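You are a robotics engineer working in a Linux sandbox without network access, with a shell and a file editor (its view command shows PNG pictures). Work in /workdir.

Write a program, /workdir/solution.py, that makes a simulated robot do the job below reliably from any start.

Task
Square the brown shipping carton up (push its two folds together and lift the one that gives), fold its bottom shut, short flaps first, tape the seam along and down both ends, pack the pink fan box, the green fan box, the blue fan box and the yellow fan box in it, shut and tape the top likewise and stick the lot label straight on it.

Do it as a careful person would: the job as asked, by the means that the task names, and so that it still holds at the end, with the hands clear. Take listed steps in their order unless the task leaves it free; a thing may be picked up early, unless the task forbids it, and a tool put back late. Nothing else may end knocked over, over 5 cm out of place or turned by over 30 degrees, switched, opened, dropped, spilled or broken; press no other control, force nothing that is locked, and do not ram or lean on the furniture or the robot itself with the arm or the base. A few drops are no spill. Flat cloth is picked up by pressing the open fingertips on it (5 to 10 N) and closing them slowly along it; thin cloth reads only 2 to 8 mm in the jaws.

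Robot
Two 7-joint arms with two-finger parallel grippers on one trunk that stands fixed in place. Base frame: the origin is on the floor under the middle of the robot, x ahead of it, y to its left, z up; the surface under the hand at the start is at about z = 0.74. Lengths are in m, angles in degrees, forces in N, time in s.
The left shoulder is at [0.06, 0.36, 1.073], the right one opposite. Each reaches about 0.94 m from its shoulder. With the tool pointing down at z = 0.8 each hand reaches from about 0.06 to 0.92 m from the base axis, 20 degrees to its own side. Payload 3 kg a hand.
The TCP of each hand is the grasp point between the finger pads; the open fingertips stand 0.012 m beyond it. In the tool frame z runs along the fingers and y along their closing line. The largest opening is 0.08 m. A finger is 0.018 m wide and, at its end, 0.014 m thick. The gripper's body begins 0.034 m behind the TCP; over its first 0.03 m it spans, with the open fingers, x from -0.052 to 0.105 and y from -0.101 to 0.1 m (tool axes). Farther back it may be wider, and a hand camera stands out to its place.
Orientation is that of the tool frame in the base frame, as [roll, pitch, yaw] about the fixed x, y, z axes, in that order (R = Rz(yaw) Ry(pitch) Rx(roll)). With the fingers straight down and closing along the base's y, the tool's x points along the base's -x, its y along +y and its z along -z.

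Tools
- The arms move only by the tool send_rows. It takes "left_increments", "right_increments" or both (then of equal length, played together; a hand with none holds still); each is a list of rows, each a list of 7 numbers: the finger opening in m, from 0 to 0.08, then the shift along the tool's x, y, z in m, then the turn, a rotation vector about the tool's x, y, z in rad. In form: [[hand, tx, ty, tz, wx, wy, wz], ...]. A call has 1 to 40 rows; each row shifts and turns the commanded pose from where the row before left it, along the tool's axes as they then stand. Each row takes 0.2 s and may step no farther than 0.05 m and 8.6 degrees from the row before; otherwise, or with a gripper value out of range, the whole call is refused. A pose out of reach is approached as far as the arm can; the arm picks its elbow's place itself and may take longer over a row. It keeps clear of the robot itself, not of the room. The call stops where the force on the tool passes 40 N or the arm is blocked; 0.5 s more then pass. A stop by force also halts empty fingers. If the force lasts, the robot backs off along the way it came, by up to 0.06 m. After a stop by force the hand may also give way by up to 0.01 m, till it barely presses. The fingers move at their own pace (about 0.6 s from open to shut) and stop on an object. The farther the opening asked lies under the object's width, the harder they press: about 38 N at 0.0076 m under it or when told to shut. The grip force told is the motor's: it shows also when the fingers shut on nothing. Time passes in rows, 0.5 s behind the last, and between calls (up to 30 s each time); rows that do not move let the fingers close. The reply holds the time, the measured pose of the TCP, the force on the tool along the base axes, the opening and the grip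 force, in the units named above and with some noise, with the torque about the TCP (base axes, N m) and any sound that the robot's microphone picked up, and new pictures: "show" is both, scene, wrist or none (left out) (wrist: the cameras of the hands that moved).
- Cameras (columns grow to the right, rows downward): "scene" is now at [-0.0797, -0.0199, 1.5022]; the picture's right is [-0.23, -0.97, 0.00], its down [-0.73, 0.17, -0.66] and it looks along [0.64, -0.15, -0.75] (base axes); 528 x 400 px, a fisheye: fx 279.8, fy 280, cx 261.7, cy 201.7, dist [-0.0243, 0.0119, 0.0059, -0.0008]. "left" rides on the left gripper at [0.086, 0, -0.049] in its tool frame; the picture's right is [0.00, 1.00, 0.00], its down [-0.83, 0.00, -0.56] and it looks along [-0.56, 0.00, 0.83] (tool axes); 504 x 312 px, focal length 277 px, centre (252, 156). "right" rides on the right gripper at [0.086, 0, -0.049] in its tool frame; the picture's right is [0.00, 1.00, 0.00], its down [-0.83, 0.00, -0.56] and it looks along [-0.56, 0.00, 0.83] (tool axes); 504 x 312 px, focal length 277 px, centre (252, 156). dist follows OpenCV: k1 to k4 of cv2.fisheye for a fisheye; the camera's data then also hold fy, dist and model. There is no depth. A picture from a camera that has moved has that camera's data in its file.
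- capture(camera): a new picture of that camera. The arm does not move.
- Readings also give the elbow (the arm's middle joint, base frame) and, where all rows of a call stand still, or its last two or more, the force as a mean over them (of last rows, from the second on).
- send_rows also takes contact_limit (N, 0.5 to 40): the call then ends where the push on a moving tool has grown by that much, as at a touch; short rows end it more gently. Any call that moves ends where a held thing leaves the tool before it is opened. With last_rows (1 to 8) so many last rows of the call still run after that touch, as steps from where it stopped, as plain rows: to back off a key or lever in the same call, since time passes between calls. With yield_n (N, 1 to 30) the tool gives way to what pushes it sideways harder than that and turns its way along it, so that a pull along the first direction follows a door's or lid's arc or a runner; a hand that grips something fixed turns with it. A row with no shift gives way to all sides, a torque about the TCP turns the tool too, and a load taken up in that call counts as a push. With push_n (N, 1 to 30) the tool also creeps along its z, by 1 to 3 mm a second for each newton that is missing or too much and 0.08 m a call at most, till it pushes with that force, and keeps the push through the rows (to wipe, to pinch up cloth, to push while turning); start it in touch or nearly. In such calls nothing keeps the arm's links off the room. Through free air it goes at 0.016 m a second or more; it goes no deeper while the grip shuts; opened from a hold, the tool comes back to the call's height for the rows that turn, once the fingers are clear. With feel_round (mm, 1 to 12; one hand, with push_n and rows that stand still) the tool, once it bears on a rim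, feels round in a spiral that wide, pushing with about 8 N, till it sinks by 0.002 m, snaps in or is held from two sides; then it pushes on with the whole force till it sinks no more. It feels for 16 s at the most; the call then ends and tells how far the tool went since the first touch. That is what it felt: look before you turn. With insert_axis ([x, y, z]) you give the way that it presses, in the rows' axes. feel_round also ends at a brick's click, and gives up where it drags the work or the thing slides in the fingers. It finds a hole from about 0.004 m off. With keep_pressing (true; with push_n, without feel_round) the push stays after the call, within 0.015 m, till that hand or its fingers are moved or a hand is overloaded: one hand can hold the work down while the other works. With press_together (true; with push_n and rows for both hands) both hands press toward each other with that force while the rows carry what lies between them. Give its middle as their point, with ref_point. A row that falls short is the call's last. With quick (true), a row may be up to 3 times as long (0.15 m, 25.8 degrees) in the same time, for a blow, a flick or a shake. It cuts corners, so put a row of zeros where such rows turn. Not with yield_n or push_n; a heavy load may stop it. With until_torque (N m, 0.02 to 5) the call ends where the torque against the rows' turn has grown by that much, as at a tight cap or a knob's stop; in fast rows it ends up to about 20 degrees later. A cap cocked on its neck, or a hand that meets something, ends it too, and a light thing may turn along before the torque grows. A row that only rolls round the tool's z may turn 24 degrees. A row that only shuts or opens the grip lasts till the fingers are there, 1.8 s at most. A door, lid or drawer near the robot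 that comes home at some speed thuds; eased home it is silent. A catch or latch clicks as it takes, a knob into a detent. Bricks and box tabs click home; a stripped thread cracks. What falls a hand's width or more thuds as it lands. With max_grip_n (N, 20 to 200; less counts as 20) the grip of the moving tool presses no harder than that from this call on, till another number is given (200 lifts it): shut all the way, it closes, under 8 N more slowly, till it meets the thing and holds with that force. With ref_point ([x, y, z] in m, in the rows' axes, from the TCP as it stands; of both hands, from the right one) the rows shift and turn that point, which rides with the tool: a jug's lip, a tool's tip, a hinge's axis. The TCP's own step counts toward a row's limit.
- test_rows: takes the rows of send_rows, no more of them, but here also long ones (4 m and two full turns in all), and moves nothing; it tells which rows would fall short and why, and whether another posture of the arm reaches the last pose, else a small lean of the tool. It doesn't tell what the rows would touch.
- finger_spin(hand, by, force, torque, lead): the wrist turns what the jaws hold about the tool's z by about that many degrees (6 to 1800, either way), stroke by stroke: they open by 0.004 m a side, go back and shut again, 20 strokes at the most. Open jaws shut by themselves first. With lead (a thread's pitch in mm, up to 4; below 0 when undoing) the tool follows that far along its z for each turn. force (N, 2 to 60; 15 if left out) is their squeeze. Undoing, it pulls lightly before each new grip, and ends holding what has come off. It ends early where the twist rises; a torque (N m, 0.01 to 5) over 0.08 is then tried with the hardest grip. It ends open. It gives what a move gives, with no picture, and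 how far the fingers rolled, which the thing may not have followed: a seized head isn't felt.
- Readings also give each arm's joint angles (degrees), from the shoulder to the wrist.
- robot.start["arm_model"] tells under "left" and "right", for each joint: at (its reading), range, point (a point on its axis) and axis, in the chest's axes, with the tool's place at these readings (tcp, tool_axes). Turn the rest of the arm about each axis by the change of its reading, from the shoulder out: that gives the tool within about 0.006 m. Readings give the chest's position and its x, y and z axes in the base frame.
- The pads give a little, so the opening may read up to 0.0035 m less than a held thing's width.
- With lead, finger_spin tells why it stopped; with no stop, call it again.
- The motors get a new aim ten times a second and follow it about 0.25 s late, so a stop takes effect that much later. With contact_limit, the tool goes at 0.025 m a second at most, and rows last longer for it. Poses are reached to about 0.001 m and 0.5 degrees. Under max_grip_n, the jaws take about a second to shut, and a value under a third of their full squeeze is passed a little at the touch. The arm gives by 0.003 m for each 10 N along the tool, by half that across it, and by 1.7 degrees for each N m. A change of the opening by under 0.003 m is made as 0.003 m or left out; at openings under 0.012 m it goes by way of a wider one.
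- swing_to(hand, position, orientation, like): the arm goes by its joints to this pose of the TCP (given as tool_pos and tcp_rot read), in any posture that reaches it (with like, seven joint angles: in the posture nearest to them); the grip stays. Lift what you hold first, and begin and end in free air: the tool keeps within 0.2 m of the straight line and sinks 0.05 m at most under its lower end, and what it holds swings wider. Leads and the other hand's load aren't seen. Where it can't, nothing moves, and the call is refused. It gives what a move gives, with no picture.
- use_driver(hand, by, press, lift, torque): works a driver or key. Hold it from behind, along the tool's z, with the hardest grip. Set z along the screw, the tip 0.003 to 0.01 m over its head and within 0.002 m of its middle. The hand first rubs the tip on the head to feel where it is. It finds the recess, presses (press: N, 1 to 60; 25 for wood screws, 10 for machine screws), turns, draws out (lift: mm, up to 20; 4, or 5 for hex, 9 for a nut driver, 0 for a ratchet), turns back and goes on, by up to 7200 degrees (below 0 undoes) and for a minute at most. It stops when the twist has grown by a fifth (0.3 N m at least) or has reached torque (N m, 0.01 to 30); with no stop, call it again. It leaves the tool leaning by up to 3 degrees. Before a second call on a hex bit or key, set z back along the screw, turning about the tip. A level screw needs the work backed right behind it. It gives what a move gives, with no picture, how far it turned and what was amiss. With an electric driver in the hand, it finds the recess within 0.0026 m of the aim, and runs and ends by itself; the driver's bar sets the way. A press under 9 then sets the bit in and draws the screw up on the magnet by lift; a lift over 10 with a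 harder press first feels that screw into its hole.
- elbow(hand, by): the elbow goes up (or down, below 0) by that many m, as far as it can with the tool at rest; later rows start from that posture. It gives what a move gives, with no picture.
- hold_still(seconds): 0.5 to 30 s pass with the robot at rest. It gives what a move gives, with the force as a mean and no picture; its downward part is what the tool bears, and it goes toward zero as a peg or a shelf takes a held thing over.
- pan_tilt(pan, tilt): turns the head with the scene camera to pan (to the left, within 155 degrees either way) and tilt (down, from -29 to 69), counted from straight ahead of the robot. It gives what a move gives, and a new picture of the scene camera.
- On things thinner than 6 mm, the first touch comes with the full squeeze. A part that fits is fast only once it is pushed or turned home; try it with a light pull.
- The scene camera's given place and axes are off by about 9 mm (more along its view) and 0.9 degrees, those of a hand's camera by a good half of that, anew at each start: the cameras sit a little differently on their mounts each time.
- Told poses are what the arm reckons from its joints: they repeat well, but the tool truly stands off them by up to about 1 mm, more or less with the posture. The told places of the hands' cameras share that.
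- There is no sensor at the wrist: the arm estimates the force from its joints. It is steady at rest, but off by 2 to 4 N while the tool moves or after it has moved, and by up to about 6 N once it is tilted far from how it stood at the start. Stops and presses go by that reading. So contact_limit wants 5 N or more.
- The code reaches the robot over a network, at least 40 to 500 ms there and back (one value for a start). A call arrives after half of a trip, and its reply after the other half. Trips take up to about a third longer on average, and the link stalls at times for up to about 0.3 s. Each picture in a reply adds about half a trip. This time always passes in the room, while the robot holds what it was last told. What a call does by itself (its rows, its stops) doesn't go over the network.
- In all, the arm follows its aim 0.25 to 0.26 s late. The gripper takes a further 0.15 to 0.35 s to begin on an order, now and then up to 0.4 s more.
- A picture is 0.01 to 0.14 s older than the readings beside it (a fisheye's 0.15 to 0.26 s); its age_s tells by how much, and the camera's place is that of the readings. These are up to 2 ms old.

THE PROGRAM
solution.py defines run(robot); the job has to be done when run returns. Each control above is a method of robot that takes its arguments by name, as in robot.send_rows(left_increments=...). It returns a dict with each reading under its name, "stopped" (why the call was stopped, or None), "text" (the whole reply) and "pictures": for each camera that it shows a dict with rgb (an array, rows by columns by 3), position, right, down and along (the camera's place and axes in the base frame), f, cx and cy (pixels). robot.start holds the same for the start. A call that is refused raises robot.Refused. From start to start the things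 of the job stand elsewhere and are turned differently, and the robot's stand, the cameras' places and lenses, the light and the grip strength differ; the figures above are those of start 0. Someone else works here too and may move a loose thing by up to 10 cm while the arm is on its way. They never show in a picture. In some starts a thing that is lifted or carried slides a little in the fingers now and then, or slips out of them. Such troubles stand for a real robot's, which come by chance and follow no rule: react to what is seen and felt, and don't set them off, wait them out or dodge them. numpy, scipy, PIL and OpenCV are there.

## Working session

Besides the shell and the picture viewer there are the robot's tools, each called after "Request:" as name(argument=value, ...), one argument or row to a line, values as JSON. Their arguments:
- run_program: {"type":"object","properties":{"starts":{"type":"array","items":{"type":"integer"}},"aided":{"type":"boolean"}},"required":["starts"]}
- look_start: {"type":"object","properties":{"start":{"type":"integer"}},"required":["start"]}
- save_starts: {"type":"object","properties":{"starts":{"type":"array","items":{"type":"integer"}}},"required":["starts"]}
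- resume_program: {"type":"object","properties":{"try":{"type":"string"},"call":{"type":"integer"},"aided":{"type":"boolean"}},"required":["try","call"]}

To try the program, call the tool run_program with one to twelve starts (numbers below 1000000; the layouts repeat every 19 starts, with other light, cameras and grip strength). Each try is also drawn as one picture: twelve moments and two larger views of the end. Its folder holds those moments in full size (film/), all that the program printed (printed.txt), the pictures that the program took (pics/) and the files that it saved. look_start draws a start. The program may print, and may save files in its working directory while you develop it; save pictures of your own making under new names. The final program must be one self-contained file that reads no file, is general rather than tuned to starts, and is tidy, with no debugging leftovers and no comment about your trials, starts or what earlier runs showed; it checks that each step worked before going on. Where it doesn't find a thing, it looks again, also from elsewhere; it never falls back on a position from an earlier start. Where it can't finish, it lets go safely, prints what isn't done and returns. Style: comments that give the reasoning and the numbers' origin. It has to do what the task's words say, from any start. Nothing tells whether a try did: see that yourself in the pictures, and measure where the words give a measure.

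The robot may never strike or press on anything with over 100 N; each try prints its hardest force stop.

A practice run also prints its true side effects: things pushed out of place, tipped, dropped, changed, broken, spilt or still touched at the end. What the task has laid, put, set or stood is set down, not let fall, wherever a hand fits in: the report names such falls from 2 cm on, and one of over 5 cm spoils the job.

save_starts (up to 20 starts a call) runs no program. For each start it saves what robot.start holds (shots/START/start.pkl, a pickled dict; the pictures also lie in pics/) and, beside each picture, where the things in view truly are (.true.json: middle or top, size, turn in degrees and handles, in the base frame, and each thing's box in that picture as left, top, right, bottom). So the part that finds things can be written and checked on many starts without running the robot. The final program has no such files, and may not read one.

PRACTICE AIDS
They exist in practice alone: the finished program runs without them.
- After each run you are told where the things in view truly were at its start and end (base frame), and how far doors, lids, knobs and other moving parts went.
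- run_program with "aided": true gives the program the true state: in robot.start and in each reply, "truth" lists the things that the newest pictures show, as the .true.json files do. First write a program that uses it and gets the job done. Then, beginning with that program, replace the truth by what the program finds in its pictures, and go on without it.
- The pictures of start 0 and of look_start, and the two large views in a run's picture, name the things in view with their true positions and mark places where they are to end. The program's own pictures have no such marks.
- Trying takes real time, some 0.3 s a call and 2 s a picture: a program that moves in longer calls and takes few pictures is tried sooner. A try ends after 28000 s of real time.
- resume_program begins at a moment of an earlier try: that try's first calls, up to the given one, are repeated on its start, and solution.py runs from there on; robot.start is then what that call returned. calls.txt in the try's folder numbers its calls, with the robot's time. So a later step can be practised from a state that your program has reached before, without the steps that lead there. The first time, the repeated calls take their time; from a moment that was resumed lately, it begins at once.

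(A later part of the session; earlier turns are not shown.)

```bash
cd /workdir && sed -n 1,330p src/g_job.py
```

```text
# ---------------------------------------------------------------- the job

OPEN, FOLDED, SHUT = (0, 0, 0, 0), (88, 50, 88, 50), (90, 90, 90, 90)
# For each box in turn: the end it goes to, where it is set down, and where its inner side is then pushed to.
PLACES = ((-1, 0.027, 0.07), (1, 0.027, 0.07), (-1, 0.027, 0.024), (1, 0.022, None))
# Each hand sees its half of the table from three sides: the point looked at, and the headings.
VIEWS = {"left": ((0.54, 0.08, TABLE), (-170, -80, 30)), "right": ((0.54, -0.35, TABLE), (170, 80, -30))}


def within_reach(hand, pose):
    """A pose in free air, moved towards the shoulder or away from it till the arm reaches it at ease."""
    inward = heading(bearing(SHOULDER[hand] - pose.position)) * np.sign(math.dist(SHOULDER[hand][:2], pose.position[:2]) - 0.38)
    poses = [pose.moved(inward * distance) for distance in np.arange(0, 0.25, 0.02)]
    return next((near for near in poses if posture(hand, near.position, near.R)[1] >= MARGIN), pose)


def joints_for(hand, pose, wrist=None):
    """The best posture for a pose, or the one whose last joint is nearest to an angle."""
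    options = [joints for joints, _ in postures(hand, *pose[:2]) or postures(hand, *within_reach(hand, pose)[:2])]
    if not options:
        raise Trouble(f"the {hand} arm cannot reach {pose.position.round(2)}")
    return options[0] if wrist is None else min(options, key=lambda joints: abs(joints[6] - wrist))


def both(make, *keys):
    """The two hands' paths through the poses `make(side, *key)`."""
    return {hand: [make(side, *key) for key in keys] for hand, side in SIDE.items()}


def found(thing, share=0.5):
    """A rightly placed shape finds edges under 0.7 to 1 of its outline, a wrong one under far less."""
    return thing.match > share and thing.evidence >= 12


class Job:
    def __init__(self, robot):
        self.rig = Rig(robot)
        self.table = self.carton = self.gun = self.label = self.leaflet = self.work = None  # spots
        self.boxes, self.offered = {}, None  # the spots of the fan boxes on the table, and the last one taken to the carton
        self.stance, self.skew, self.flaps = None, 0, OPEN  # the flat carton has no stance
        self.pictures = []  # those of the latest look
        self.gun_home, self.gun_out, self.hold = None, False, NOMINAL_HOLD  # it is out from being lifted till it is back home
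        self.label_on, self.label_across = "feeder", None  # then in the "hand", then on the "carton"
        self.put_back = None  # how to get rid of what a hand holds, should trouble come

    # ------------------------------------------------------------ getting about

    def swing(self, **goals):
        """Swings each hand to its (pose, posture). One that finds no way tries again when the other has moved or parked."""
        rig = self.rig
        for hand in [hand for hand, goal in goals.items() if not rig.swing(hand, *goal)]:
            for idle in set(HANDS) - set(goals):
                if rig.aim[idle].position[2] > CLEAR_Z - 0.01 and rig.opening(idle) > 0.07:
                    rig.swing(idle, PARK[idle], joints_for(idle, PARK[idle]))
            if not rig.swing(hand, *goals[hand]):
                raise Trouble(f"the {hand} arm finds no way to {goals[hand][0].position.round(2)}")

    def glide(self, step=0.04, **poses):
        """Straight through free air; an arm that winds itself up to a joint's end while still far off swings the rest."""
        try:
            self.rig.move(**poses, step=step)
        except FellShort:
            self.swing(**{hand: (pose, joints_for(hand, pose)) for hand, pose in poses.items()
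                          if math.dist(pose.position, self.rig.aim[hand].position) > 0.04})

    def rise(self, *hands, to=CLEAR_Z):
        low = {hand: within_reach(hand, self.rig.aim[hand].raised(to)) for hand in hands if self.rig.aim[hand].position[2] < to - 0.005}
        if low:
            self.glide(**low)

    def fly(self, over=CLEAR_Z, wrist=None, **paths):
        """Up to a height, through free air and down to the start of each hand's path, and along it."""
        self.rise(*paths, to=over)
        starts = {hand: path if isinstance(path, Pose) else path[0] for hand, path in paths.items()}
        self.swing(**{hand: (within_reach(hand, pose.raised(max(over, pose.position[2]))), joints_for(hand, pose, wrist))
                      for hand, pose in starts.items()})
        self.rig.move(**paths)

    def carry(self, hand, pose, over=CLEAR_Z):
        """Takes what a hand holds to a pose, level with it or higher, and turning the way that the wrist's last joint allows."""
        rig = self.rig
        height = max(pose.position[2], rig.aim[hand].position[2])
        start, above = (within_reach(hand, end.raised(height)).opened(0) for end in (rig.aim[hand], pose))
        rig.move(**{hand: start}, step=0.02)
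        change = joints_for(hand, pose) - rig.joints(hand)
        middle = between(start, above, 0.5)._replace(R=rot(Z, SIDE[hand] * (change[6] - change[0] - change[2]) / 2) @ start.R)
        try:
            rig.move(**{hand: [middle, above, pose.opened(0)]}, step=0.03)
        except FellShort:
            self.fly(**{hand: pose.opened(0)}, over=over)

    def park(self, *hands):
        away = {hand: PARK[hand] for hand in hands if np.linalg.norm(self.rig.aim[hand].position - PARK[hand].position) > 0.005}
        if away:
            self.fly(**away)

    def let_go(self):
        """After trouble the hands draw back along their fingers, put back what they hold and go to their parking places."""
        rig = self.rig
        for hand in HANDS:
            with contextlib.suppress(Trouble):
                pose = rig.aim[hand] = rig.pose(hand).opened(rig.aim[hand].opening)
                if pose.position[2] < CLEAR_Z - 0.005:
                    rig.move(**{hand: pose.moved(Z * 0.01 - pose.R[:, 2] * 0.03)}, step=0.01, loose=True)
        if self.put_back:
            with contextlib.suppress(Dropped):
                self.put_back()
            self.put_back = None
        for hand in HANDS:
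            with contextlib.suppress(Trouble):
                self.park(hand)

    # ------------------------------------------------------------ looking

    def outlooks(self, views=VIEWS):
        """Pictures of the table from one place after another, for as long as they are asked for."""
        self.park(*HANDS)
        yield self.rig.picture("scene")
        for hand, (target, yaws) in views.items():
            for yaw in yaws:
                self.fly(**{hand: within_reach(hand, gaze(np.array(target), yaw, 0.48))})
                yield self.rig.picture(hand)
            self.park(hand)

    def locate(self, what, finder, pictures=()):
        """Searches the whole table for a thing, in the given pictures and then in new ones."""
        for picture in itertools.chain(pictures, self.outlooks()):
            with contextlib.suppress(Trouble):
                thing = finder(picture, self.table)
                fit([thing], [picture])
                if found(thing):
                    self.park(*HANDS)
                    return thing
        raise Trouble(f"{what} was not found")

    def locate_box(self, colour, pictures=()):
        """Of a box's two headings, the one nearer to ahead suits the wrist's last joint."""
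        box = self.locate(f"the {colour} fan box", partial(find_box, colour), pictures)
        box.values[2] = wrap(box.values[2] + 10, 180) - 10
        return box

    def refit(self, thing, *cameras, steps=(0.02, 0.02, 10), variants=((),)):
        """Fits a thing to new pictures. Someone may have moved it by 0.1 m, so the search starts all round."""
        self.pictures = [self.rig.picture(name) for name in cameras]
        shifts = (0, -0.04, 0.04, -0.08, 0.08)
        guesses = [(*shifted(thing.spot, along, left), *more) for along in shifts for left in shifts for more in variants]
        rim = table_rim(self.table) if thing.colour in BOX_COLOURS else None  # the floor may have a box's colour
        search(thing, self.pictures, guesses, steps, rim=rim)
        fit([thing], self.pictures)
        return found(thing)

    def still_there(self, thing, *cameras):
        """From close up a camera sees so little of a thing that a search would slide along it, so it is only fitted."""
        fit([thing], [self.rig.picture(name) for name in cameras], (0.01, 0.005, 0.003))
        return found(thing)

    def survey(self):
        """Finds everything, and learns how the cameras sit on their mounts from seeing it all from many sides."""
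        self.rig.call("pan_tilt", pan=-12, tilt=48)
        pictures = list(self.outlooks())
        self.table = find_table(pictures[0])
        carton = self.locate("the flat carton", find_flat_carton, pictures)
        gun, label = self.locate("the tape gun", find_gun, pictures), self.locate("the label", find_label, pictures)
        boxes = [self.locate_box(colour, pictures) for colour in BOX_COLOURS]
        if crease_side(carton.spot, pictures[:1]) < 0:
            carton.values[2] += 180
        fit([carton, gun, label, *boxes], pictures, (0.03, 0.02, 0.008, 0.004), list(self.rig.cameras.values()))
        if not all(map(found, (carton, gun, label))):
            raise Trouble("the pictures of the table do not agree")
        self.table = find_table(pictures[0])
        leaflet = find_leaflet(pictures[0], self.table)
        fit([leaflet], pictures[:1])
        self.carton, self.gun, self.label, self.leaflet = carton.spot, gun.spot, label.spot, leaflet.spot
        self.carton[2] = 85 + wrap(self.carton[2] - 85)
        self.boxes, self.gun_home = {box.colour: box.spot for box in boxes}, self.gun

    def carton_shape(self):
        if self.stance is None:
            return lying("card", FLAT_CARTON, self.carton)
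        return made_up(self.stance, self.carton, self.flaps, self.skew)

    def measure(self):
        """Looks at the carton with the head and from beyond both ends, and takes its spot, skew and flaps from that."""
        flat = self.stance is None
        for turn in (0, -30, 30):
            carton = self.carton_shape()
            seen_as = (*self.carton[:2], (85 if flat else self.carton[2]) + turn)
            views = {hand: within_reach(hand, watching(side, seen_as, 0.8 if flat else 0.87)) for hand, side in SIDE.items()}
            self.fly(left=views["left"].opened(0 if self.label_on == "hand" else 0.08), right=views["right"])
            steps = (0.02, 0.02, 10) if flat else (0.02, 0.02, 10, 0 if self.stance.shut else 8, 20, 20, 20, 20)
            skews = [(skew,) for skew in (0, 25, 50, 70, 85)] if self.stance == TUBE else [()]  # it may have sunk back
            if self.refit(carton, "scene", *HANDS, steps=steps, variants=skews):
                break
        else:
            if not flat:
                raise Trouble("the carton does not stand as it should")
            carton = self.locate("the flat carton", find_flat_carton)
        self.carton = aligned(carton.spot, self.carton)
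        if not flat:
            self.skew, self.flaps = carton.values[3], np.minimum(carton.values[4:], 90)

    def confirm(self):
        """A last look before the hands touch the carton."""
        carton = self.carton_shape()
        carton.spread[3:] = 1
        if not (self.refit(carton, "scene") or self.refit(carton, "scene", *HANDS)) or apart(carton.spot, self.carton) > 0.02:
            raise Trouble("the carton is not where it was")

    # ------------------------------------------------------------ making room

    def fixed_blocks(self):
        """What has to stay where it is."""
        return feeder_blocks(self.label) + leaflet_blocks(self.leaflet) + ([] if self.gun_out else gun_blocks(self.gun))

    def blocks_around(self, colour=None):
        """All that lies on the table but one box."""
        others = [box_block(spot) for other, spot in self.boxes.items() if other != colour]
        return self.fixed_blocks() + others + [carton_block(self.carton, self.stance, self.carton_shape().quads()[..., 2].max())]

    def pick_box(self, colour, choose):
        """Grips a fan box as `choose(spot)` says, looking at it from above and again just before the fingers go round it."""
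        rig = self.rig
        for _ in range(6):
            grip = choose(self.boxes[colour])
            self.fly(left=on_box(self.boxes[colour], grip).raised(0.9))
            for z, look in ((0.9, self.refit), (0.815, self.still_there)):
                spot = self.boxes[colour]
                rig.move(left=[on_box(spot, grip).raised(rig.aim["left"].position[2]), on_box(spot, grip).raised(z)])
                box = lying(colour, FAN_BOX, spot)
                seen = look(box, "left", "scene")
                self.boxes[colour] = aligned((box if seen else self.locate_box(colour)).spot, spot)
                if not seen or apart(self.boxes[colour], spot) > 0.012:
                    break
            else:
                pose = on_box(self.boxes[colour], grip)
                with contextlib.suppress(Touched):
                    rig.move(left=[pose.raised(0.81), pose], step=0.005, contact_limit=10)
                    if 0.033 < rig.grip("left", 0, 20) < 0.049:  # the box is 0.045 wide, or 0.038 on its side
                        self.put_back = partial(self.return_box, self.boxes[colour], grip)
                        return grip
                    rig.grip("left", pose.opening)
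        raise Trouble(f"the {colour} fan box could not be picked up")

    def carry_box(self, pose):
        rig = self.rig
        if rig.aim["left"].position[2] < 0.87:
            rig.move(left=rig.aim["left"].raised(0.87), step=0.02)
        self.carry("left", pose)
        if rig.opening("left") < 0.03:
            raise Dropped("the box has slipped out")

    def set_box_down(self, spot, grip):
        pose = on_box(spot, grip)
        self.carry_box(pose.raised(0.87))
        self.rig.move(left=pose.opened(0).raised(0.83))
        with contextlib.suppress(Touched):  # a box that has slid in the fingers meets the table sooner
            self.rig.move(left=pose.opened(0), step=0.005, contact_limit=8)
        self.rig.grip("left", pose.opening)
        self.put_back = None
        self.rise("left")

    def return_box(self, spot, grip):
        """From anywhere, the carton included."""
        if self.rig.opening("left") > 0.03:
            self.rise("left", to=1.0)
            self.set_box_down(spot, grip)

    def draw_along(self, hand, pose, shift):
        """Sets the shut fingers on top of a thing and draws it along under a light push."""
        rig = self.rig
        self.fly(**{hand: [within_reach(hand, pose.moved(Z * 0.1)), pose.moved(Z * 0.025)]})
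        with contextlib.suppress(Touched):
            rig.move(**{hand: pose.moved(Z * -0.015)}, step=0.003, contact_limit=8)
        rig.move(**{hand: rig.aim[hand].moved(shift)}, step=0.006, push_n=8)
        rig.aim[hand] = rig.pose(hand).opened(0)

    def move_box(self, colour, taken):
        """Works towards a box lying clear of the spheres `taken`, where it is easy to pick up for packing."""
        blocks, goals = self.blocks_around(colour), []

        def choose(spot):
            grip = plan_grip(spot, OTHER_GRIPS, blocks)
            goals.append(plan_box_place(spot, grip, taken, self.table, blocks))
            return grip

        try:
            grip = self.pick_box(colour, choose)
            self.set_box_down(goals[-1], grip)
        except NoRoom:  # it lies too tight for the fingers
            self.draw_along("left", *plan_slide(self.boxes[colour], self.table, blocks))
        except Dropped:  # it is then looked for with the others
            self.put_back = None

    def locate_boxes(self):
        self.park(*HANDS)
        scene = self.rig.picture("scene")
        self.boxes = {colour: self.locate_box(colour, [scene]).spot for colour in self.boxes}

    def clear_away(self, *uses):
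        """Moves the boxes that are in the way of some uses of space, beginning with the outermost."""
        taken = np.concatenate([filled(use)[0] for use in uses])
        for _ in range(9):
            self.locate_boxes()
            in_the_way = [colour for colour, spot in self.boxes.items() if gap(taken, [box_block(spot)]) < ROOM]
            if not in_the_way:
                return
            self.move_box(max(in_the_way, key=lambda colour: self.boxes[colour][1]), taken)
        raise Trouble("the fan boxes could not be cleared away")

    def drag(self, goal, offset):
        """Slides the flat carton to a spot. The fingers are sent 0.003 to 0.007 into it, which the arms' give makes 9 to 19 N."""
        def hands(*shares, up=0.0):
            return {hand: [dragging(self.carton, goal, share, 0.7455 + up, offset)[hand] for share in shares] for hand in HANDS}

        self.fly(**hands(0, up=0.025))
        self.confirm()
        self.rig.move(**hands(0, up=0.01), step=0.005)
        self.rig.move(**hands(0), step=0.002)
        self.rig.move(**hands(*np.linspace(0, 1, 2 + int(abs(goal[2] - self.carton[2]) / 5))[1:]), step=0.004)
        self.rig.move(**hands(1, up=0.025), step=0.01)
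        self.carton = goal
        self.measure()

    def make_room(self):
        """Chooses where to work, clears that of boxes and brings the flat carton to where it can be squared up."""
        blocks = self.fixed_blocks()
        self.work = plan_work(self.table, self.label, blocks)
        for _ in range(12):  # the fingers slip on the card, so a drag may go only half of its way
```

```bash
cd /workdir && for r in runs/13[0-7]_*; do echo $r $(ls $r | wc -l); done | column -c 200; sed -n 330,640p src/g_job.py
```

```text
        for _ in range(12):  # the fingers slip on the card, so a drag may go only half of its way
            goal = plan_squaring(self.carton, self.work, self.table, blocks)
            uses = [*squaring_uses(goal, self.work), *work_uses(self.work)]
            if apart(goal, self.carton) < 0.008:
                return self.clear_away(*uses)
            way = plan_drag(self.carton, goal, self.table, blocks)
            # In a turn of more than 30 degrees the arms would meet, so the hands then take a new hold.
            goal = way[0] + (way[1] - way[0]) * 30 / max(30, abs(way[1][2] - way[0][2]))
            offset = plan_press(self.carton, goal, self.table, blocks)
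            swept = [flat_rims(a + (b - a) * share) for a, b in zip(way, way[1:]) for share in np.linspace(0.2, 1, 5)]
            self.clear_away(*swept, *drag_uses(self.carton, goal, offset), *uses)
            self.drag(goal, offset)
        raise Trouble("the flat carton could not be brought to a free place")

    # ------------------------------------------------------------ squaring and turning

    def square_up(self):
        """The creases spring back by some 45 degrees, so the walls are bent to 135, or farther if that was too little."""
        if self.stance is None:
            self.make_room()
        bend = 135
        for _ in range(4):
            if self.stance and self.skew < 5:
                return
            self.raise_fold(bend)
            if self.skew < 20:
                bend = min(155, bend + self.skew)
        raise Trouble("the carton does not stay square")

    def raise_fold(self, bend):
        """Pushes the two folds together and lifts the right one, which gives; a leaning tube is taken up where it stands."""
        rig, start, flat = self.rig, 0, self.carton
        if self.stance:
            start = 90 - self.skew
            flat = shifted(self.carton, END_WALL / 2 * cosd(start) - lower_wall(RAISED))

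        def folds(*keys):
            if not start:
                return both(raising, *[(flat, *key) for key in keys])
            # The left hand could not reach much farther, so now the lower wall stays put and the right fold swings round it.
            return {"left": [raising(1, flat, max(angle, RAISED), *rest) for angle, *rest in keys],
                    "right": [raising(-1, shifted(flat, lower_wall(RAISED) - lower_wall(angle)), angle, *rest) for angle, *rest in keys]}

        self.fly(**folds((start, -0.014, 0.1), (start, -0.012, 0.025)))
        self.confirm()
        rig.move(**folds((start, -0.008)), step=0.005)
        self.carton, self.stance, self.skew = shifted(flat, lower_wall(RAISED)), TUBE, 0
        # 0.009 of squeeze from each side is about 23 N, enough to start the buckling; less holds the fold later.
        rig.move(**folds((start, np.interp(start, (10, 25, 76), (0.009, 0.004, 0)))), step=0.002)
        way = ((4, 0.009), (10, 0.009), (15, 0.006), (25, 0.004), (40, 0.003), (50, 0.002), (60, 0.002), (RAISED, 0.002),
               (76, 0), (82, 0), (90, 0), (102, 0))
        rig.move(**folds(*[key for key in way if key[0] > start]), step=0.004)
        rig.move(left=[raising(1, flat, 102, -out, up) for out, up in ((0.02, 0.01), (0.05, 0.1), (0.13, 0.25))], step=0.02)
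        rig.move(right=[leaning_over(flat, a) for a in np.linspace(102, bend, 6)], step=0.005)
        rig.wait(6)
        rig.move(right=[leaning_over(flat, a, 0.1775) for a in np.linspace(bend, 90, 6)] + [leaning_over(flat, 80, 0.2145)], step=0.006)
        self.measure()

    def at_ends(self, point, roll, tilt, *keys):
        """Both hands' paths at the carton's end walls, through pairs of a height and a distance from the middle."""
        return both(at_end, *[(np.append(point[:2], z), self.carton[2], roll, half, tilt) for z, half in keys])

    def clasp(self, point, roll, tilt):
        """Takes the carton between the hands. Each is sent 0.006 into its end wall, which the arms' give makes about 12 N."""
        rig, hands = self.rig, partial(self.at_ends, point, roll, tilt)
        self.fly(**hands((CLEAR_Z, 0.19), (TURN_Z, 0.15), (point[2], 0.14)))
        self.confirm()
        rig.move(**hands((point[2], 0.131)), step=0.005)
        free = rig.force("left") - rig.force("right")
        rig.move(**hands((point[2], CLASPED)), step=0.003)
        if (rig.force("left") - rig.force("right") - free) @ heading(self.carton[2]) / 2 < 6:
            raise Trouble("the hands did not feel the carton between them")

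    def unclasp(self, point, tilt):
        self.rig.move(**self.at_ends(point, 0, tilt, (point[2], 0.13)), step=0.004)
        self.rig.move(**self.at_ends(point, 0, tilt, (point[2], 0.145), (1.0, 0.16)))
        self.rig.move(**self.at_ends(point, 0, 30, (CLEAR_Z, 0.2)))
        self.measure()

    def turn(self, turn):
        """Turns the carton's near side up, and sets it down at the work spot."""
        if self.stance == turn.after:
            return
        rig, start, goal = self.rig, self.carton, landing(turn, self.work)
        self.clear_away(*turn_uses(turn, start, goal, turn.tilt), *work_uses(self.work))
        first, last = turn_grips(turn, start, goal)
        self.clasp(first, -90, 6)
        rig.move(**both(at_end, (first + Z * 0.02, start[2], -90, CLASPED)), step=0.01)
        turning = [(np.append((first + (last - first) * share)[:2], TURN_Z), start[2] + (goal[2] - start[2]) * share,
                    90 * share - 90, CLASPED) for share in np.linspace(0, 1, 19)]
        try:
            rig.move(**both(at_end, *turning, (last + Z * 0.035, goal[2], 0, CLASPED)), step=0.02)
        except Trouble:  # it is set down as it stood before the hands let go
            rig.move(**both(at_end, turning[0], (first, start[2], -90, CLASPED)), step=0.01)
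            raise
        rig.move(**both(at_end, *[(last + Z * 0.035 * (1 - share), goal[2], 0, CLASPED, 6 + (turn.tilt - 6) * min(1, share * 1.15))
                                  for share in np.linspace(0, 1, 13)[1:]]), step=0.003)
        self.carton, self.stance, self.flaps = goal, turn.after, OPEN
        self.unclasp(last, turn.tilt)

    def carry_carton(self, goal, tilt):
        """On its taped bottom the carton slides; on the edges of its flaps it has to be lifted."""
        start, height, up = self.carton, carrying_height(self.stance), 0 if self.stance == UPRIGHT else 0.03
        self.clasp(axes(start, height)[0], 0, tilt)
        for spot, lift, step in ((start, up, 0.008), (goal, up, 0.006), (goal, 0, 0.003)):
            self.rig.move(**both(at_end, (axes(spot, height + lift)[0], spot[2], 0, CLASPED, tilt)), step=step, turn=2)
        self.carton = goal
        self.unclasp(axes(goal, height)[0], tilt)

    def fetch(self):
        """The arms have room to work on the carton only near the work spot, so one that has strayed is carried back."""
        if apart(self.carton, self.work) > STRAY:
            blocks = self.fixed_blocks() + [box_block(spot) for spot in self.boxes.values()]
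            self.carry_carton(self.work, plan_tilt(self.carton, self.work, self.stance, blocks))

    # ------------------------------------------------------------ flaps

    def fold_short_flaps(self):
        """A flap springs back by about 49 degrees, so each is held at 136, deep in the empty carton."""
        def keys(*pairs):
            return both(on_short_flap, *[(self.carton, *pair) for pair in pairs])

        self.fetch()
        self.fly(**keys((-0.02, 0.17), (-0.015, 0.1)))
        self.confirm()
        self.rig.move(**keys((-0.015, 0.07), (0, 0.07), (0.025, 0.063), (0.045, 0.048), (0.057, 0.025), (0.06, 0.002)), step=0.008)
        deep = (0.06, -0.03), (0.05, -0.033), (0.042, -0.036), (0.036, -0.038)
        self.rig.move(**keys(*deep), step=0.004)
        self.rig.wait(12)
        self.rig.move(**keys(*deep[-2::-1], (0.06, 0.01)), step=0.006)
        self.rig.move(**keys((0.06, 0.06), (0.03, 0.15)))
        self.flaps = (85, 0, 85, 0)
        self.measure()
        if min(self.flaps[::2]) < 40:  # between the upright long flaps a lying one shows little of its angle
            raise Trouble("a short flap has not stayed down")

    def long_flap_path(self, side, *keys):
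        return [on_long_flap(side, self.carton, self.stance, *key) for key in keys]

    def reach_long_flaps(self, angles):
        """Each hand comes from its own end. The right one goes on to its flap, and the left one's way there is given.

        The right arm swings that last piece too: rows would turn its wrist's bulge towards the left hand.
        """
        self.fetch()
        poses = {hand: on_long_flap(SIDE[hand], self.carton, self.stance, angle, off=0.02) for hand, angle in zip(HANDS, angles)}
        self.fly(**{hand: pose.moved(Z * 0.16 + heading(self.carton[2]) * 0.12 * SIDE[hand]) for hand, pose in poses.items()})
        self.fly(right=poses["right"], over=poses["right"].position[2] + 0.16)
        self.rig.lift_elbow("right")
        return [poses["left"].moved(Z * 0.1), poses["left"]]

    def release_long_flaps(self):
        """After a while under the fingers the flaps stay at about 50 degrees, low enough for one hand to press both."""
        self.rig.wait(10)
        _, e, f = axes(self.carton)
        self.rig.move(**{hand: [self.rig.aim[hand].moved(Z * 0.1 - f * 0.03 * side + e * out * side) for out in (0, 0.12)]
                         for hand, side in SIDE.items()}, step=0.015)
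        self.flaps = FOLDED
        self.measure()
        if min(self.flaps[::2]) < 60 or min(self.flaps[1::2]) < 40:
            raise Trouble("the flaps have not stayed folded")

    def fold_long_flaps(self):
        self.rig.move(left=self.reach_long_flaps((0, 0)))
        keys = [(angle,) for angle in range(0, 61, 10)] + [(angle, 0.047) for angle in (66, 75, 84)]
        self.rig.move(**{hand: self.long_flap_path(side, *keys) for hand, side in SIDE.items()}, step=0.008)
        self.release_long_flaps()

    def fold_short_top_flaps(self):
        """The boxes leave no room to overbend the short flaps. So one finger of each hand holds its short flap down
        while the other draws the far long flap over both; that flap then keeps them down.
        """
        rig = self.rig

        def corners(*keys):
            return both(at_corner, *[(self.carton, *key) for key in keys])

        self.fetch()
        self.fly(**corners((-0.08, 0.2, 0.023, -25), (-0.03, 0.1, 0.023, -25), (-0.015, 0.05, 0.023, -25)))
        self.confirm()
        short = (0, 0.05), (0.02, 0.045), (0.024, 0.03), (0.024, 0.01), (0.024, -0.008)
        rig.move(**corners(*[(*pair, 0.023, -25) for pair in short]), step=0.005)
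        rig.move(**corners(*[(0.024, -0.008, 0.023, -25 - 18 * min(1, 2 * share), 0.08 - 0.06 * share)
                             for share in np.linspace(0, 1, 16)[1:]]), loose=True)
        # The far finger, 0.034 from the near one's back, now stays put on its flap while the near one slips out.
        height, across = 0.034 * sind(43) - 0.008, 0.034 * cosd(43) + 0.023
        rig.move(**corners(*[(0.024, height, across, -43 + 36 * min(1, 1.6 * share), 0.02 + 0.044 * share, True)
                             for share in np.linspace(0, 1, 13)[1:]]), loose=True)
        rig.move(**corners((0.024, 0.004, across - 0.003, -7, 0.064, True)), step=0.003, loose=True)
        rig.wait(6)
        away = (0.024, 0.03, 0.055), (0, 0.08, 0.06), (-0.05, 0.15, 0.05), (-0.08, 0.22, 0.05)
        rig.move(**corners(*[(*key, -7, 0.064, True) for key in away]), step=0.01, loose=True)
        self.flaps = (88, 0, 88, 49)
        self.measure()
        if min(self.flaps[::2]) < 60 or self.flaps[3] < 35:
            raise Trouble("the short flaps have not stayed down")

    def fold_long_top_flaps(self):
        """The right hand presses the far flap home and so holds the carton against the push on the near one."""
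        rig, descent = self.rig, self.reach_long_flaps((0, 30))
        rig.move(right=self.long_flap_path(-1, (35,), (50,), (60,), (66, 0.05), (75, 0.05), (85, 0.05), (90, 0.05, -0.006)), step=0.008)
        rig.move(left=descent)
        keys = [(angle,) for angle in range(0, 61, 10)] + [(angle, 0.047) for angle in (66, 75, 86)]
        rig.move(left=self.long_flap_path(1, *keys), step=0.008)
        self.release_long_flaps()

    # ------------------------------------------------------------ tape

    def sight_gun(self):
        """Brings the open fingers over the gun's handle, looking on the way down, and tells if the gun has stayed put."""
        rig = self.rig
        self.fly(right=pivoting(self.gun, NOMINAL_HOLD, 0).opened(0.05).raised(0.92))
        for z, look in ((0.92, self.refit), (0.815, self.still_there)):
            spot = self.gun
            pose = pivoting(spot, NOMINAL_HOLD, 0).opened(0.05)
            rig.move(right=[pose.raised(rig.aim["right"].position[2]), pose.raised(z)])
            gun = lying("gun", GUN + Z * GUN_Z, spot)
            seen = look(gun, "right", "scene")
            self.gun = (gun if seen else self.locate("the tape gun", find_gun)).spot
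            if not seen or apart(self.gun, spot) > 0.012:
                return False
        return True

    def take_gun(self, way):
        """Grips the handle loosely, lets the gun swing nose down in the jaws along a way, grips it hard and tells if it has it."""
        rig, first = self.rig, way[0].opened(0.05)
        with contextlib.suppress(Touched, Dropped):
            rig.move(right=[first.moved(-0.04 * first.R[:, 2]), first], step=0.005, contact_limit=10)
            if 0.016 < rig.grip("right", 0, 20) < 0.028:  # the handle is 0.022 wide
                self.gun_out, self.hold, self.put_back = True, NOMINAL_HOLD, self.withdraw_gun
                rig.move(right=way[1:], step=0.012)
                if rig.grip("right", 0) > 0.016:
                    rig.move(right=rig.aim["right"].moved(Z * 0.05), step=0.015)
                    return True
        self.put_back = None
        rig.grip("right", 0.05)
        return False

    def pick_gun(self):
        """Takes the gun from its place. It fails once the gun has slipped out."""
        self.park("right")
        for _ in range(5):
            if not self.sight_gun():
                continue
            if not self.gun_out and apart(self.gun, self.gun_home) > 0.04:  # someone has given it a new place
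                self.gun_home = self.gun
            if self.take_gun([pivoting(self.gun, NOMINAL_HOLD, pitch) for pitch in np.linspace(0, NOMINAL_HOLD[0], 16)]):
                return
            if self.gun_out:
                raise Dropped("the tape gun has slipped out")
        raise Trouble("the tape gun could not be picked up")

    def shove_gun(self, gun):
        rig, (pose, shift) = self.rig, plan_shove(gun, self.table, self.blocks_around())
        self.fly(right=pose.moved(Z * 0.06))
        with contextlib.suppress(Touched):
            rig.move(right=pose, step=0.005, contact_limit=10)
            rig.move(right=pose.moved(shift), step=0.004, contact_limit=30)
        rig.move(right=rig.aim["right"].moved(-0.015 * unit(shift)), step=0.005)

    def topple_gun(self, gun):
        self.draw_along("right", *plan_toppling(gun, self.table, self.blocks_around()))

    def make_way(self, gun):
        spot, tilt = plan_making_way(gun, self.carton, self.stance, self.table, self.fixed_blocks())
        passed = [rims(made_up(self.stance, self.carton + (spot - self.carton) * share).quads()) for share in (0.5, 1)]
        self.clear_away(*passed, *carrying_uses(spot, self.stance, tilt))
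        self.carry_carton(spot, tilt)

    def free_gun(self, gun):
        """For a gun whose handle cannot be gripped as it lies: the first remedy that there is room for."""
        for remedy in (self.topple_gun, self.make_way) if on_edge(gun) else (self.make_way, self.shove_gun):
            with contextlib.suppress(NoRoom):
                return remedy(gun)
        raise Trouble("there is no room for the fingers at the tape gun")

    def recover_gun(self):
        """Gets a gun that has slipped out back to about its place, and the right way up."""
        def look(views):
            return without_tape(list(self.outlooks(views)), self.carton, LEVELS[self.stance][2])

        for _ in range(8):
            pictures = look(VIEWS)
            part = find_gun_part(pictures, self.table)
            pictures += look({"left": (part, (70, -10, -90))} if part[1] > self.carton[1] else {"right": (part, (-70, 10, 90))})
            gun = find_fallen_gun(pictures, find_gun_part(pictures, self.table))
            self.gun = np.append(gun.position[:2], bearing(gun.R[:, 0]))
            if gun.R[2, 2] > cosd(15) and apart(self.gun, self.gun_home) < 0.08:
                return
            try:
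                way = plan_righting(gun, self.table, self.blocks_around())
            except NoRoom:
                self.free_gun(gun)
                continue
            self.fly(right=way[0].opened(0.05).moved(-0.08 * way[0].R[:, 2]))
            if self.take_gun(way):
                if (gun.carrying(ROLLER) - axes(self.carton)[0]) @ heading(self.carton[2]) > -HALF_LENGTH - 0.06:
                    self.rise("right", to=GUN_CLEAR_Z)
                self.measure_hold()  # a gun that lay upside down does not swing all the way round
                self.return_gun()
            if not self.gun_out:
                return
        raise Trouble("the tape gun could not be brought back")

    def measure_hold(self):
        """The gun may have slid in the jaws, so the left camera sees how it sits."""
        rig, (left, right) = self.rig, showing(self.work).values()
        self.carry("right", right, over=GUN_CLEAR_Z)
        self.fly(left=[watching(1, self.carton), within_reach("left", left)])
        gun, pictures = carried("gun", GUN, rig.pose("right"), gun_holding, self.hold, (6, 0.006, 0.004)), [rig.picture("left")]
        rig.move(left=watching(1, self.carton))bash: column: command not found
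```

```bash
cd /workdir && for r in runs/13[0-7]_*; do echo -n "$r:$(ls $r | wc -l) "; done; echo; sed -n 640,945p src/g_job.py
```

```text
runs/130_start100:113 runs/131_start102:247 runs/131_start110:132 runs/131_start114:109 runs/131_start115:166 runs/131_start116:187 runs/131_start119:176 runs/131_start122:206 runs/131_start124:80 runs/131_start130:179 runs/131_start131:149 runs/131_start42:118 runs/131_start50:169 runs/132_start133:218 runs/132_start134:166 runs/132_start135:318 runs/132_start136:264 runs/132_start137:181 runs/132_start138:172 runs/132_start140:188 runs/132_start143:166 runs/132_start144:176 runs/132_start148:181 runs/132_start149:266 runs/132_start150:171 runs/133_start135:22 runs/134_start135:20 runs/135_start135:0 runs/136_start135:0 runs/137_start133:0 runs/137_start134:0 runs/137_start135:0 runs/137_start136:0 runs/137_start137:0 runs/137_start138:0 runs/137_start140:0 runs/137_start143:0 runs/137_start144:0 runs/137_start148:0 runs/137_start149:0 runs/137_start150:0 
        rig.move(left=watching(1, self.carton))
        search(gun, pictures, [(self.hold[0] + turn, *self.hold[1:]) for turn in range(-20, 41, 5)], (3, 0.006, 0))
        fit([gun], pictures, (0.008, 0.005, 0.003))
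        if not found(gun, 0.3):  # the tape and the roller are left out of its shape, and hide part of it from here
            raise Trouble("the tape gun does not sit in the hand as it should")
        self.hold = gun.values

    def return_gun(self):
        """Stands the gun on its nose at its place, lets it swing down flat in the loose jaws and sees how it lies."""
        rig, hold = self.rig, self.hold
        upright = pivoting(self.gun_home, hold, hold[0])
        self.carry("right", upright.moved(Z * 0.035), over=GUN_CLEAR_Z)
        with contextlib.suppress(Touched):  # a gun that has drooped meets the table sooner
            rig.move(right=upright.moved(Z * 0.002), step=0.004, contact_limit=10)
        rig.grip("right", 0, 20)
        sooner = max(0, rig.aim["right"].position[2] - upright.position[2] - 0.002)
        way = [pivoting(self.gun_home, hold, hold[0] * share).moved(Z * sooner * share) for share in np.linspace(1, 0, 16)[1:]]
        with contextlib.suppress(Trouble):  # a gun that jams is let go as it stands, and then found lying
            rig.move(right=way, step=0.012, loose=True)
        rig.grip("right", 0.05)
        self.put_back = None
        self.rise("right", to=0.92)
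        gun = lying("gun", GUN + Z * GUN_Z, self.gun_home)
        self.gun_out = not (self.refit(gun, "right", "scene") and apart(gun.spot, self.gun_home) < 0.03)
        self.gun = gun.spot
        self.rise("right")

    def withdraw_gun(self):
        """From anywhere: the gun goes home high up once the left hand is out of the way."""
        if self.rig.opening("right") > 0.016:
            self.rig.grip("right", 0)
            self.rise("right", to=GUN_CLEAR_Z)
            if self.rig.aim["left"].position[2] < 1.05:
                with contextlib.suppress(Trouble):
                    self.release_carton(0.08)  # flaps without tape spring up by 0.06
            self.return_gun()

    def follow_carton(self, *cameras):
        """The empty carton sways or slides under the hands, and the tape takes only within 0.012 of the seam."""
        carton = lying("card", SHUT_CARTON + Z * LEVELS[self.stance][2], self.carton)
        pictures = [self.rig.picture(name) for name in cameras]
        search(carton, pictures, [carton.values], (0.008, 0.008, 4))
        fit([carton], pictures, (0.01, 0.005, 0.003))
        if not found(carton, 0.35) or apart(carton.spot, self.carton) > 0.045:  # the gun hides much of it
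            raise Trouble("the carton is not where it was")
        self.carton = carton.spot

    def hold_carton(self, along):
        """The left hand presses the long flaps down with about 19 N.

        It first swings into a posture whose wrist bulges away from the gun. A swing sags, so that is done beside the carton,
        and far enough from the shoulder: an upper arm that passes through the upright winds its joints up.
        """
        holder = partial(holding, self.carton, self.stance, along)
        beside = holding(shifted(self.carton, 0, 0.13), self.stance, min(along, -0.04), 47, 0.025)
        self.fly(left=[beside, holder(47, 0.025)], over=TABLE, wrist=-175)
        self.rig.move(left=[*map(holder, (47, 54, 62, 70, 80, 90)), holder(90, -0.012)], step=0.004, turn=2)
        if self.rig.pose("left").position[2] > holder(90, 0.004).position[2]:
            raise Trouble("the long flaps do not lie flat")

    def release_carton(self, height=0.02):
        """Straight towards the robot at first, which keeps the hand's camera 0.02 from the gun."""
        lifted = self.rig.aim["left"].raised(LEVELS[self.stance][2] + 0.015 + height)
        self.rig.move(left=[lifted, lifted.moved(Z * 0.005 - axes(self.carton)[2] * 0.13)], step=0.02)
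        self.glide(left=standing_by(self.carton, self.stance), step=0.02)

    def start_strip(self, turn):
        """While the left hand holds the flaps and the carton, the roller climbs an end and comes down on the seam.

        The climb works the handle out of the jaws by up to 0.015, so the roller is lowered till tape is heard coming off.
        """
        rig, hold = self.rig, self.hold
        self.follow_carton(*HANDS)
        spot = shifted(self.carton, 0, 0, turn)
        rig.move(right=[rolling(spot, self.stance, hold, *key) for key in ((0.18, 0, -78), (0.17, -0.05, -83))], step=0.008)
        rig.move(right=up_the_end(spot, self.stance, hold, rig.readings["right_finger_force"]), step=0.003, turn=2)
        for slide in np.arange(0.017, -0.008, -0.003):
            self.hold = hold - np.array([0, slide, 0])
            rig.move(right=rolling(spot, self.stance, self.hold, 0.11, ON_SEAM, STEEP, 4), step=0.004)
            if "rip" in rig.readings["heard"]:
                return self.release_carton()
        self.hold = hold
        raise Trouble("the tape does not stick")

    def tape_from_left(self):
        """Up the left end and along the seam; lifting the gun then tears the tape on its blade."""
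        rig = self.rig
        rig.move(right=gun_approach(self.carton, self.stance, self.hold), step=0.03)
        rig.lift_elbow("right")
        self.hold_carton(-0.075)
        self.start_strip(0)
        self.follow_carton("right")
        gun, way = partial(rolling, self.carton, self.stance, self.hold), np.linspace((0.105, STEEP), (-0.115, -55), 10)
        rig.move(right=[gun(along, ON_SEAM, pitch, 5.8) for along, pitch in way], step=0.008)
        rig.move(right=gun(-0.17, 0.08, -55), step=0.008)
        self.flaps = SHUT

    def tape_from_right(self):
        """Up the right end and lapped over the first strip."""
        rig, turning = self.rig, gun_turning(self.work, self.hold)
        beside = rolling(shifted(self.carton, 0, 0, 180), self.stance, self.hold, 0.18, 0, -80)
        rig.move(right=turning, step=0.02)
        self.hold_carton(0.06)
        rig.move(right=beside, step=0.02)
        rig.lift_elbow("right")
        self.start_strip(180)
        gun = partial(rolling, shifted(self.carton, 0, 0, 180), self.stance, self.hold)
        rig.move(right=[gun(0.105, ON_SEAM, STEEP, 5.8), gun(0.08, ON_SEAM, STEEP, 5.8), gun(0.085, 0.1, STEEP)], step=0.008)
        rig.move(right=[gun(0.19, 0.06, -80), *turning[::-1]], step=0.02)

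    def tape(self):
        """Tapes till nothing is bare. The tape should run 0.06 down the ends; if after five goes it does not, 0.04 will do."""
        for leg in (0.06,) * 5 + (0.04,) * 3:
            if self.gun_out:
                self.recover_gun()
                self.measure()
            bare = bare_parts(self.carton, LEVELS[self.stance][2], leg, self.pictures)
            if not bare and not self.gun_out:
                return
            self.fetch()
            self.pick_gun()
            self.measure_hold()
            for strip, needed in ((self.tape_from_left, bare - {"right end"}), (self.tape_from_right, "right end" in bare)):
                if not needed:
                    continue
                if self.hold[1] < -0.139 or not 75 < self.hold[0] < 95:  # the handle, which ends at -0.152, has worked loose
                    break
                self.confirm()
                self.fly(left=standing_by(self.carton, self.stance))
                strip()
                self.measure_hold()
            self.return_gun()
            self.measure()
        raise Trouble("the tape does not stick")

    # ------------------------------------------------------------ packing

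    def packed(self):
        """The colours that the left hand sees inside the carton, from above it."""
        self.fly(left=inside(self.carton, 1.02, 0, opening=0.08))
        picture = self.rig.picture("left")
        floor = grid(self.carton, np.arange(-0.115, 0.116, 0.005), np.arange(-0.08, 0.081, 0.005), 0.785)
        # A box's top covers 230 of these points; print and shadows take up to half of them.
        return [colour for colour in BOX_COLOURS if picture.sample(picture.mask(colour) * picture.clear, floor).sum() > 40]

    def pack(self, colour):
        """The first two boxes go to the ends, the others between them."""
        for _ in range(7):
            if self.offered == colour and colour in self.packed():  # it may have got there in spite of trouble
                self.boxes.pop(colour, None)
                return self.measure()
            self.fetch()
            self.locate_boxes()
            try:
                grip = self.pick_box(colour, lambda spot: plan_grip(spot, PACKING_GRIPS, self.blocks_around(colour)))
                self.offered = colour
                self.lay_in(colour, grip, *PLACES[-len(self.boxes)])
            except NoRoom:
                self.move_box(colour, rims(self.carton_shape().quads()))
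            except Dropped:
                self.put_back = None
        raise Trouble(f"the {colour} fan box could not be packed")

    def lay_in(self, colour, grip, side, along, pushed_to):
        rig = self.rig

        def at(z, along, roll=0, opening=0.0, across=0.027):
            return inside(self.carton, z, side * along, across, side * roll, opening)

        self.carry_box(at(0.99, 0))
        box = carried(colour, FAN_BOX, rig.pose("left"), box_holding, (grip[1], grip[3], 0), (0.01, 0.005, 8))
        fit([box], [rig.picture("left")])
        # Box and hand share the 0.17 between the long walls only if it is held 0.009 to 0.045 beyond its middle.
        if found(box) and not (0.011 < box.values[0] < 0.043 and abs(box.values[2]) < 12):
            return self.put_back()
        # The hand's body is nearly as long as the carton, so it gets off the middle only by leaning.
        rig.move(left=[at(z, 0.014, 13) for z in (0.88, 0.84)], step=0.012)
        for along in (along, along - 0.006):  # a finger that lands on a packed box tries again nearer to the middle
            with contextlib.suppress(Touched):
                rig.move(left=[at(0.825, along, 13), at(0.783, along, 13)], step=0.005, contact_limit=10)
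            if rig.pose("left").position[2] < 0.798:
                break
        rig.move(left=rig.pose("left").opened(0))  # this takes the wrist off a flap that it may have come to rest on
        rig.grip("left", 0.058)
        self.put_back = None
        rig.move(left=[at(0.815, along - 0.005, 13, 0.058), at(0.83, 0, 0, 0.058)], step=0.008)
        if pushed_to:  # the fingers go down shut beside the box and push it by opening
            opening = min(0.08, 2 * pushed_to)
            first, last = along - 0.039, pushed_to - 0.014 - opening / 2
            rig.grip("left", 0)
            with contextlib.suppress(Touched):
                rig.move(left=[at(0.82, first), at(0.777, first, across=0.024)], step=0.005, contact_limit=10)
                shares = *np.linspace(0.1, 1, 10), 1, 1
                rig.move(left=[at(0.777, first + (last - first) * share, 0, opening * share, 0.024) for share in shares], loose=True)
            rig.move(left=at(0.8, last - 0.006, 0, opening - 0.01), step=0.01, loose=True)
        rig.move(left=at(1.0, 0, 0, None), step=0.03)

    # ------------------------------------------------------------ the label

    def sight_label(self):
        """Looks at the label from where the left hand is, and tells if it lies where it was thought to."""
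        spot, label = self.label, lying("white", LABEL, self.label)
        seen = self.refit(label, "left", "scene")
        self.label = aligned((label if seen else self.locate("the label", find_label)).spot, spot)
        return seen and apart(self.label, spot) < 0.012

    def peel_label(self):
        """Sets the carton aside if need be, pinches the label's loose end and peels it off the feeder."""
        rig = self.rig
        for go in range(1, 7):
            self.park("right")
            self.fly(left=within_reach("left", gaze(np.append(self.label[:2], LABEL_Z), self.label[2], 0.34, 15)))
            if not self.sight_label():
                continue
            self.label_across, goal, tilt = plan_labelling(self.carton, self.label, self.table, self.fixed_blocks(), go)
            if apart(goal, self.carton) > 0.015:
                self.carry_carton(goal, tilt)
                continue
            before = peeling(self.label, -0.035, 0.04)
            self.fly(left=[before.moved(Z * 0.12), before.moved(Z * 0.03)])
            if self.sight_label():
                break
        else:
            raise Trouble("the label does not stay in its place")
        rig.move(left=[peeling(self.label, pulled, 0.04) for pulled in (-0.035, 0)], step=0.005, contact_limit=16)
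        rig.grip("left", 0)
        rig.move(left=[within_reach("left", peeling(self.label, pulled)) for pulled in (0.02, 0.06, 0.115)], step=0.004)
        self.label_on = "hand"
        rig.move(left=within_reach("left", rig.aim["left"].moved(Z * 0.06 - heading(self.label[2]) * 0.03)), step=0.01)

    def place_for_label(self):
        return shifted(self.carton, 0, self.label_across)

    def lay_label(self):
        """The left hand lays the hanging end on and pays the label out; the right one holds that end down."""
        rig, lay, dab = self.rig, partial(laying, self.place_for_label()), partial(dabbing, self.place_for_label())
        self.park("left")
        left_behind = lying("white", LABEL, self.label)
        fit([left_behind], [rig.picture("scene")])
        if found(left_behind):
            self.label_on = "feeder"
            raise Trouble("the label has stayed on the feeder")
        self.fly(left=lay(0, 0.181), right=dab(-0.1, 0.1))
        self.confirm()
        rig.move(left=lay(0, 0.096), step=0.02)
        # The fingertips stay 0.099, the label's free length, from where its end has come down.
        way = (-0.0105, 0.0874), (-0.001, 0.076), (0.007, 0.0655), (0.0145, 0.055), (0.021, 0.045), (0.026, 0.032), (0.031, 0.028)
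        rig.move(left=[lay(*key) for key in way], step=0.004)
        rig.move(right=[dab(-0.08, 0.04), dab(-0.052, 0.012)], step=0.02)
        rig.move(right=[dab(-0.052, -0.003), dab(-0.052, 0.005), dab(-0.03, 0.005), dab(-0.03, -0.003)], step=0.002)
        rig.grip("left", 0.014)
        self.label_on = "carton"
        rig.move(left=[lay(0.055, 0.028, 0.014), lay(0.09, 0.03, 0.014)], step=0.003)
        rig.move(left=lay(0.2, 0.15, 0.014))

    def stick_label(self):
        rig = self.rig
        if self.label_on == "feeder":
            self.peel_label()
        dab = partial(dabbing, self.place_for_label(), lean=10)  # more upright, so that the hand's camera clears the carton
        if self.label_on == "hand":
            self.lay_label()
        else:
            self.fly(right=dab(-0.03, 0.03))
        for along in (-0.01, 0.01, 0.03, 0.045):
            rig.move(right=[rig.aim["right"].moved(Z * 0.012), dab(along, 0.009)], step=0.008)
            rig.move(right=dab(along, -0.003), step=0.002)
        self.measure()
        label = lying("white", LABEL + Z * (LEVELS[UPRIGHT][2] - LABEL_Z), self.place_for_label())
        fit([label], self.pictures)
        if not found(label) or abs(label.spot[2] - self.carton[2]) > 5:
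            raise Trouble("the label does not lie straight on the carton")

    def attempt(self, step):
        """Does a step; after trouble the hands let go, the carton is looked at anew and the step is begun again."""
        for tries_left in (3, 2, 1, 0):
            try:
                if tries_left < 3 and self.carton is not None:
                    self.measure()
                return step()
            except Trouble as trouble:
                self.let_go()
                if not tries_left:
                    raise
                print(f"Trying again because {trouble}.")

    def steps(self):
        return [("look at the table", self.survey), ("square the carton up", self.square_up),
                ("stand it bottom up", partial(self.turn, TURNS[0])), ("fold the short bottom flaps", self.fold_short_flaps),
                ("fold the long bottom flaps", self.fold_long_flaps), ("tape the bottom", self.tape),
                ("lay it on its side", partial(self.turn, TURNS[1])), ("stand it upright", partial(self.turn, TURNS[2])),
                *[(f"pack the {colour} fan box", partial(self.pack, colour)) for colour in BOX_COLOURS],
                ("fold the short top flaps", self.fold_short_top_flaps), ("fold the long top flaps", self.fold_long_top_flaps),
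                ("tape the top", self.tape), ("stick the label on", self.stick_label),
                ("clear the hands", partial(self.park, *HANDS))]


def run(robot):
    job = Job(robot)
    steps = job.steps()
    for i, (_, step) in enumerate(steps):
        try:
            job.attempt(step)
        except Trouble as trouble:
            print(f"Stopped because {trouble}. Not done: " + "; ".join(name for name, _ in steps[i:]) + ".")
            return
```

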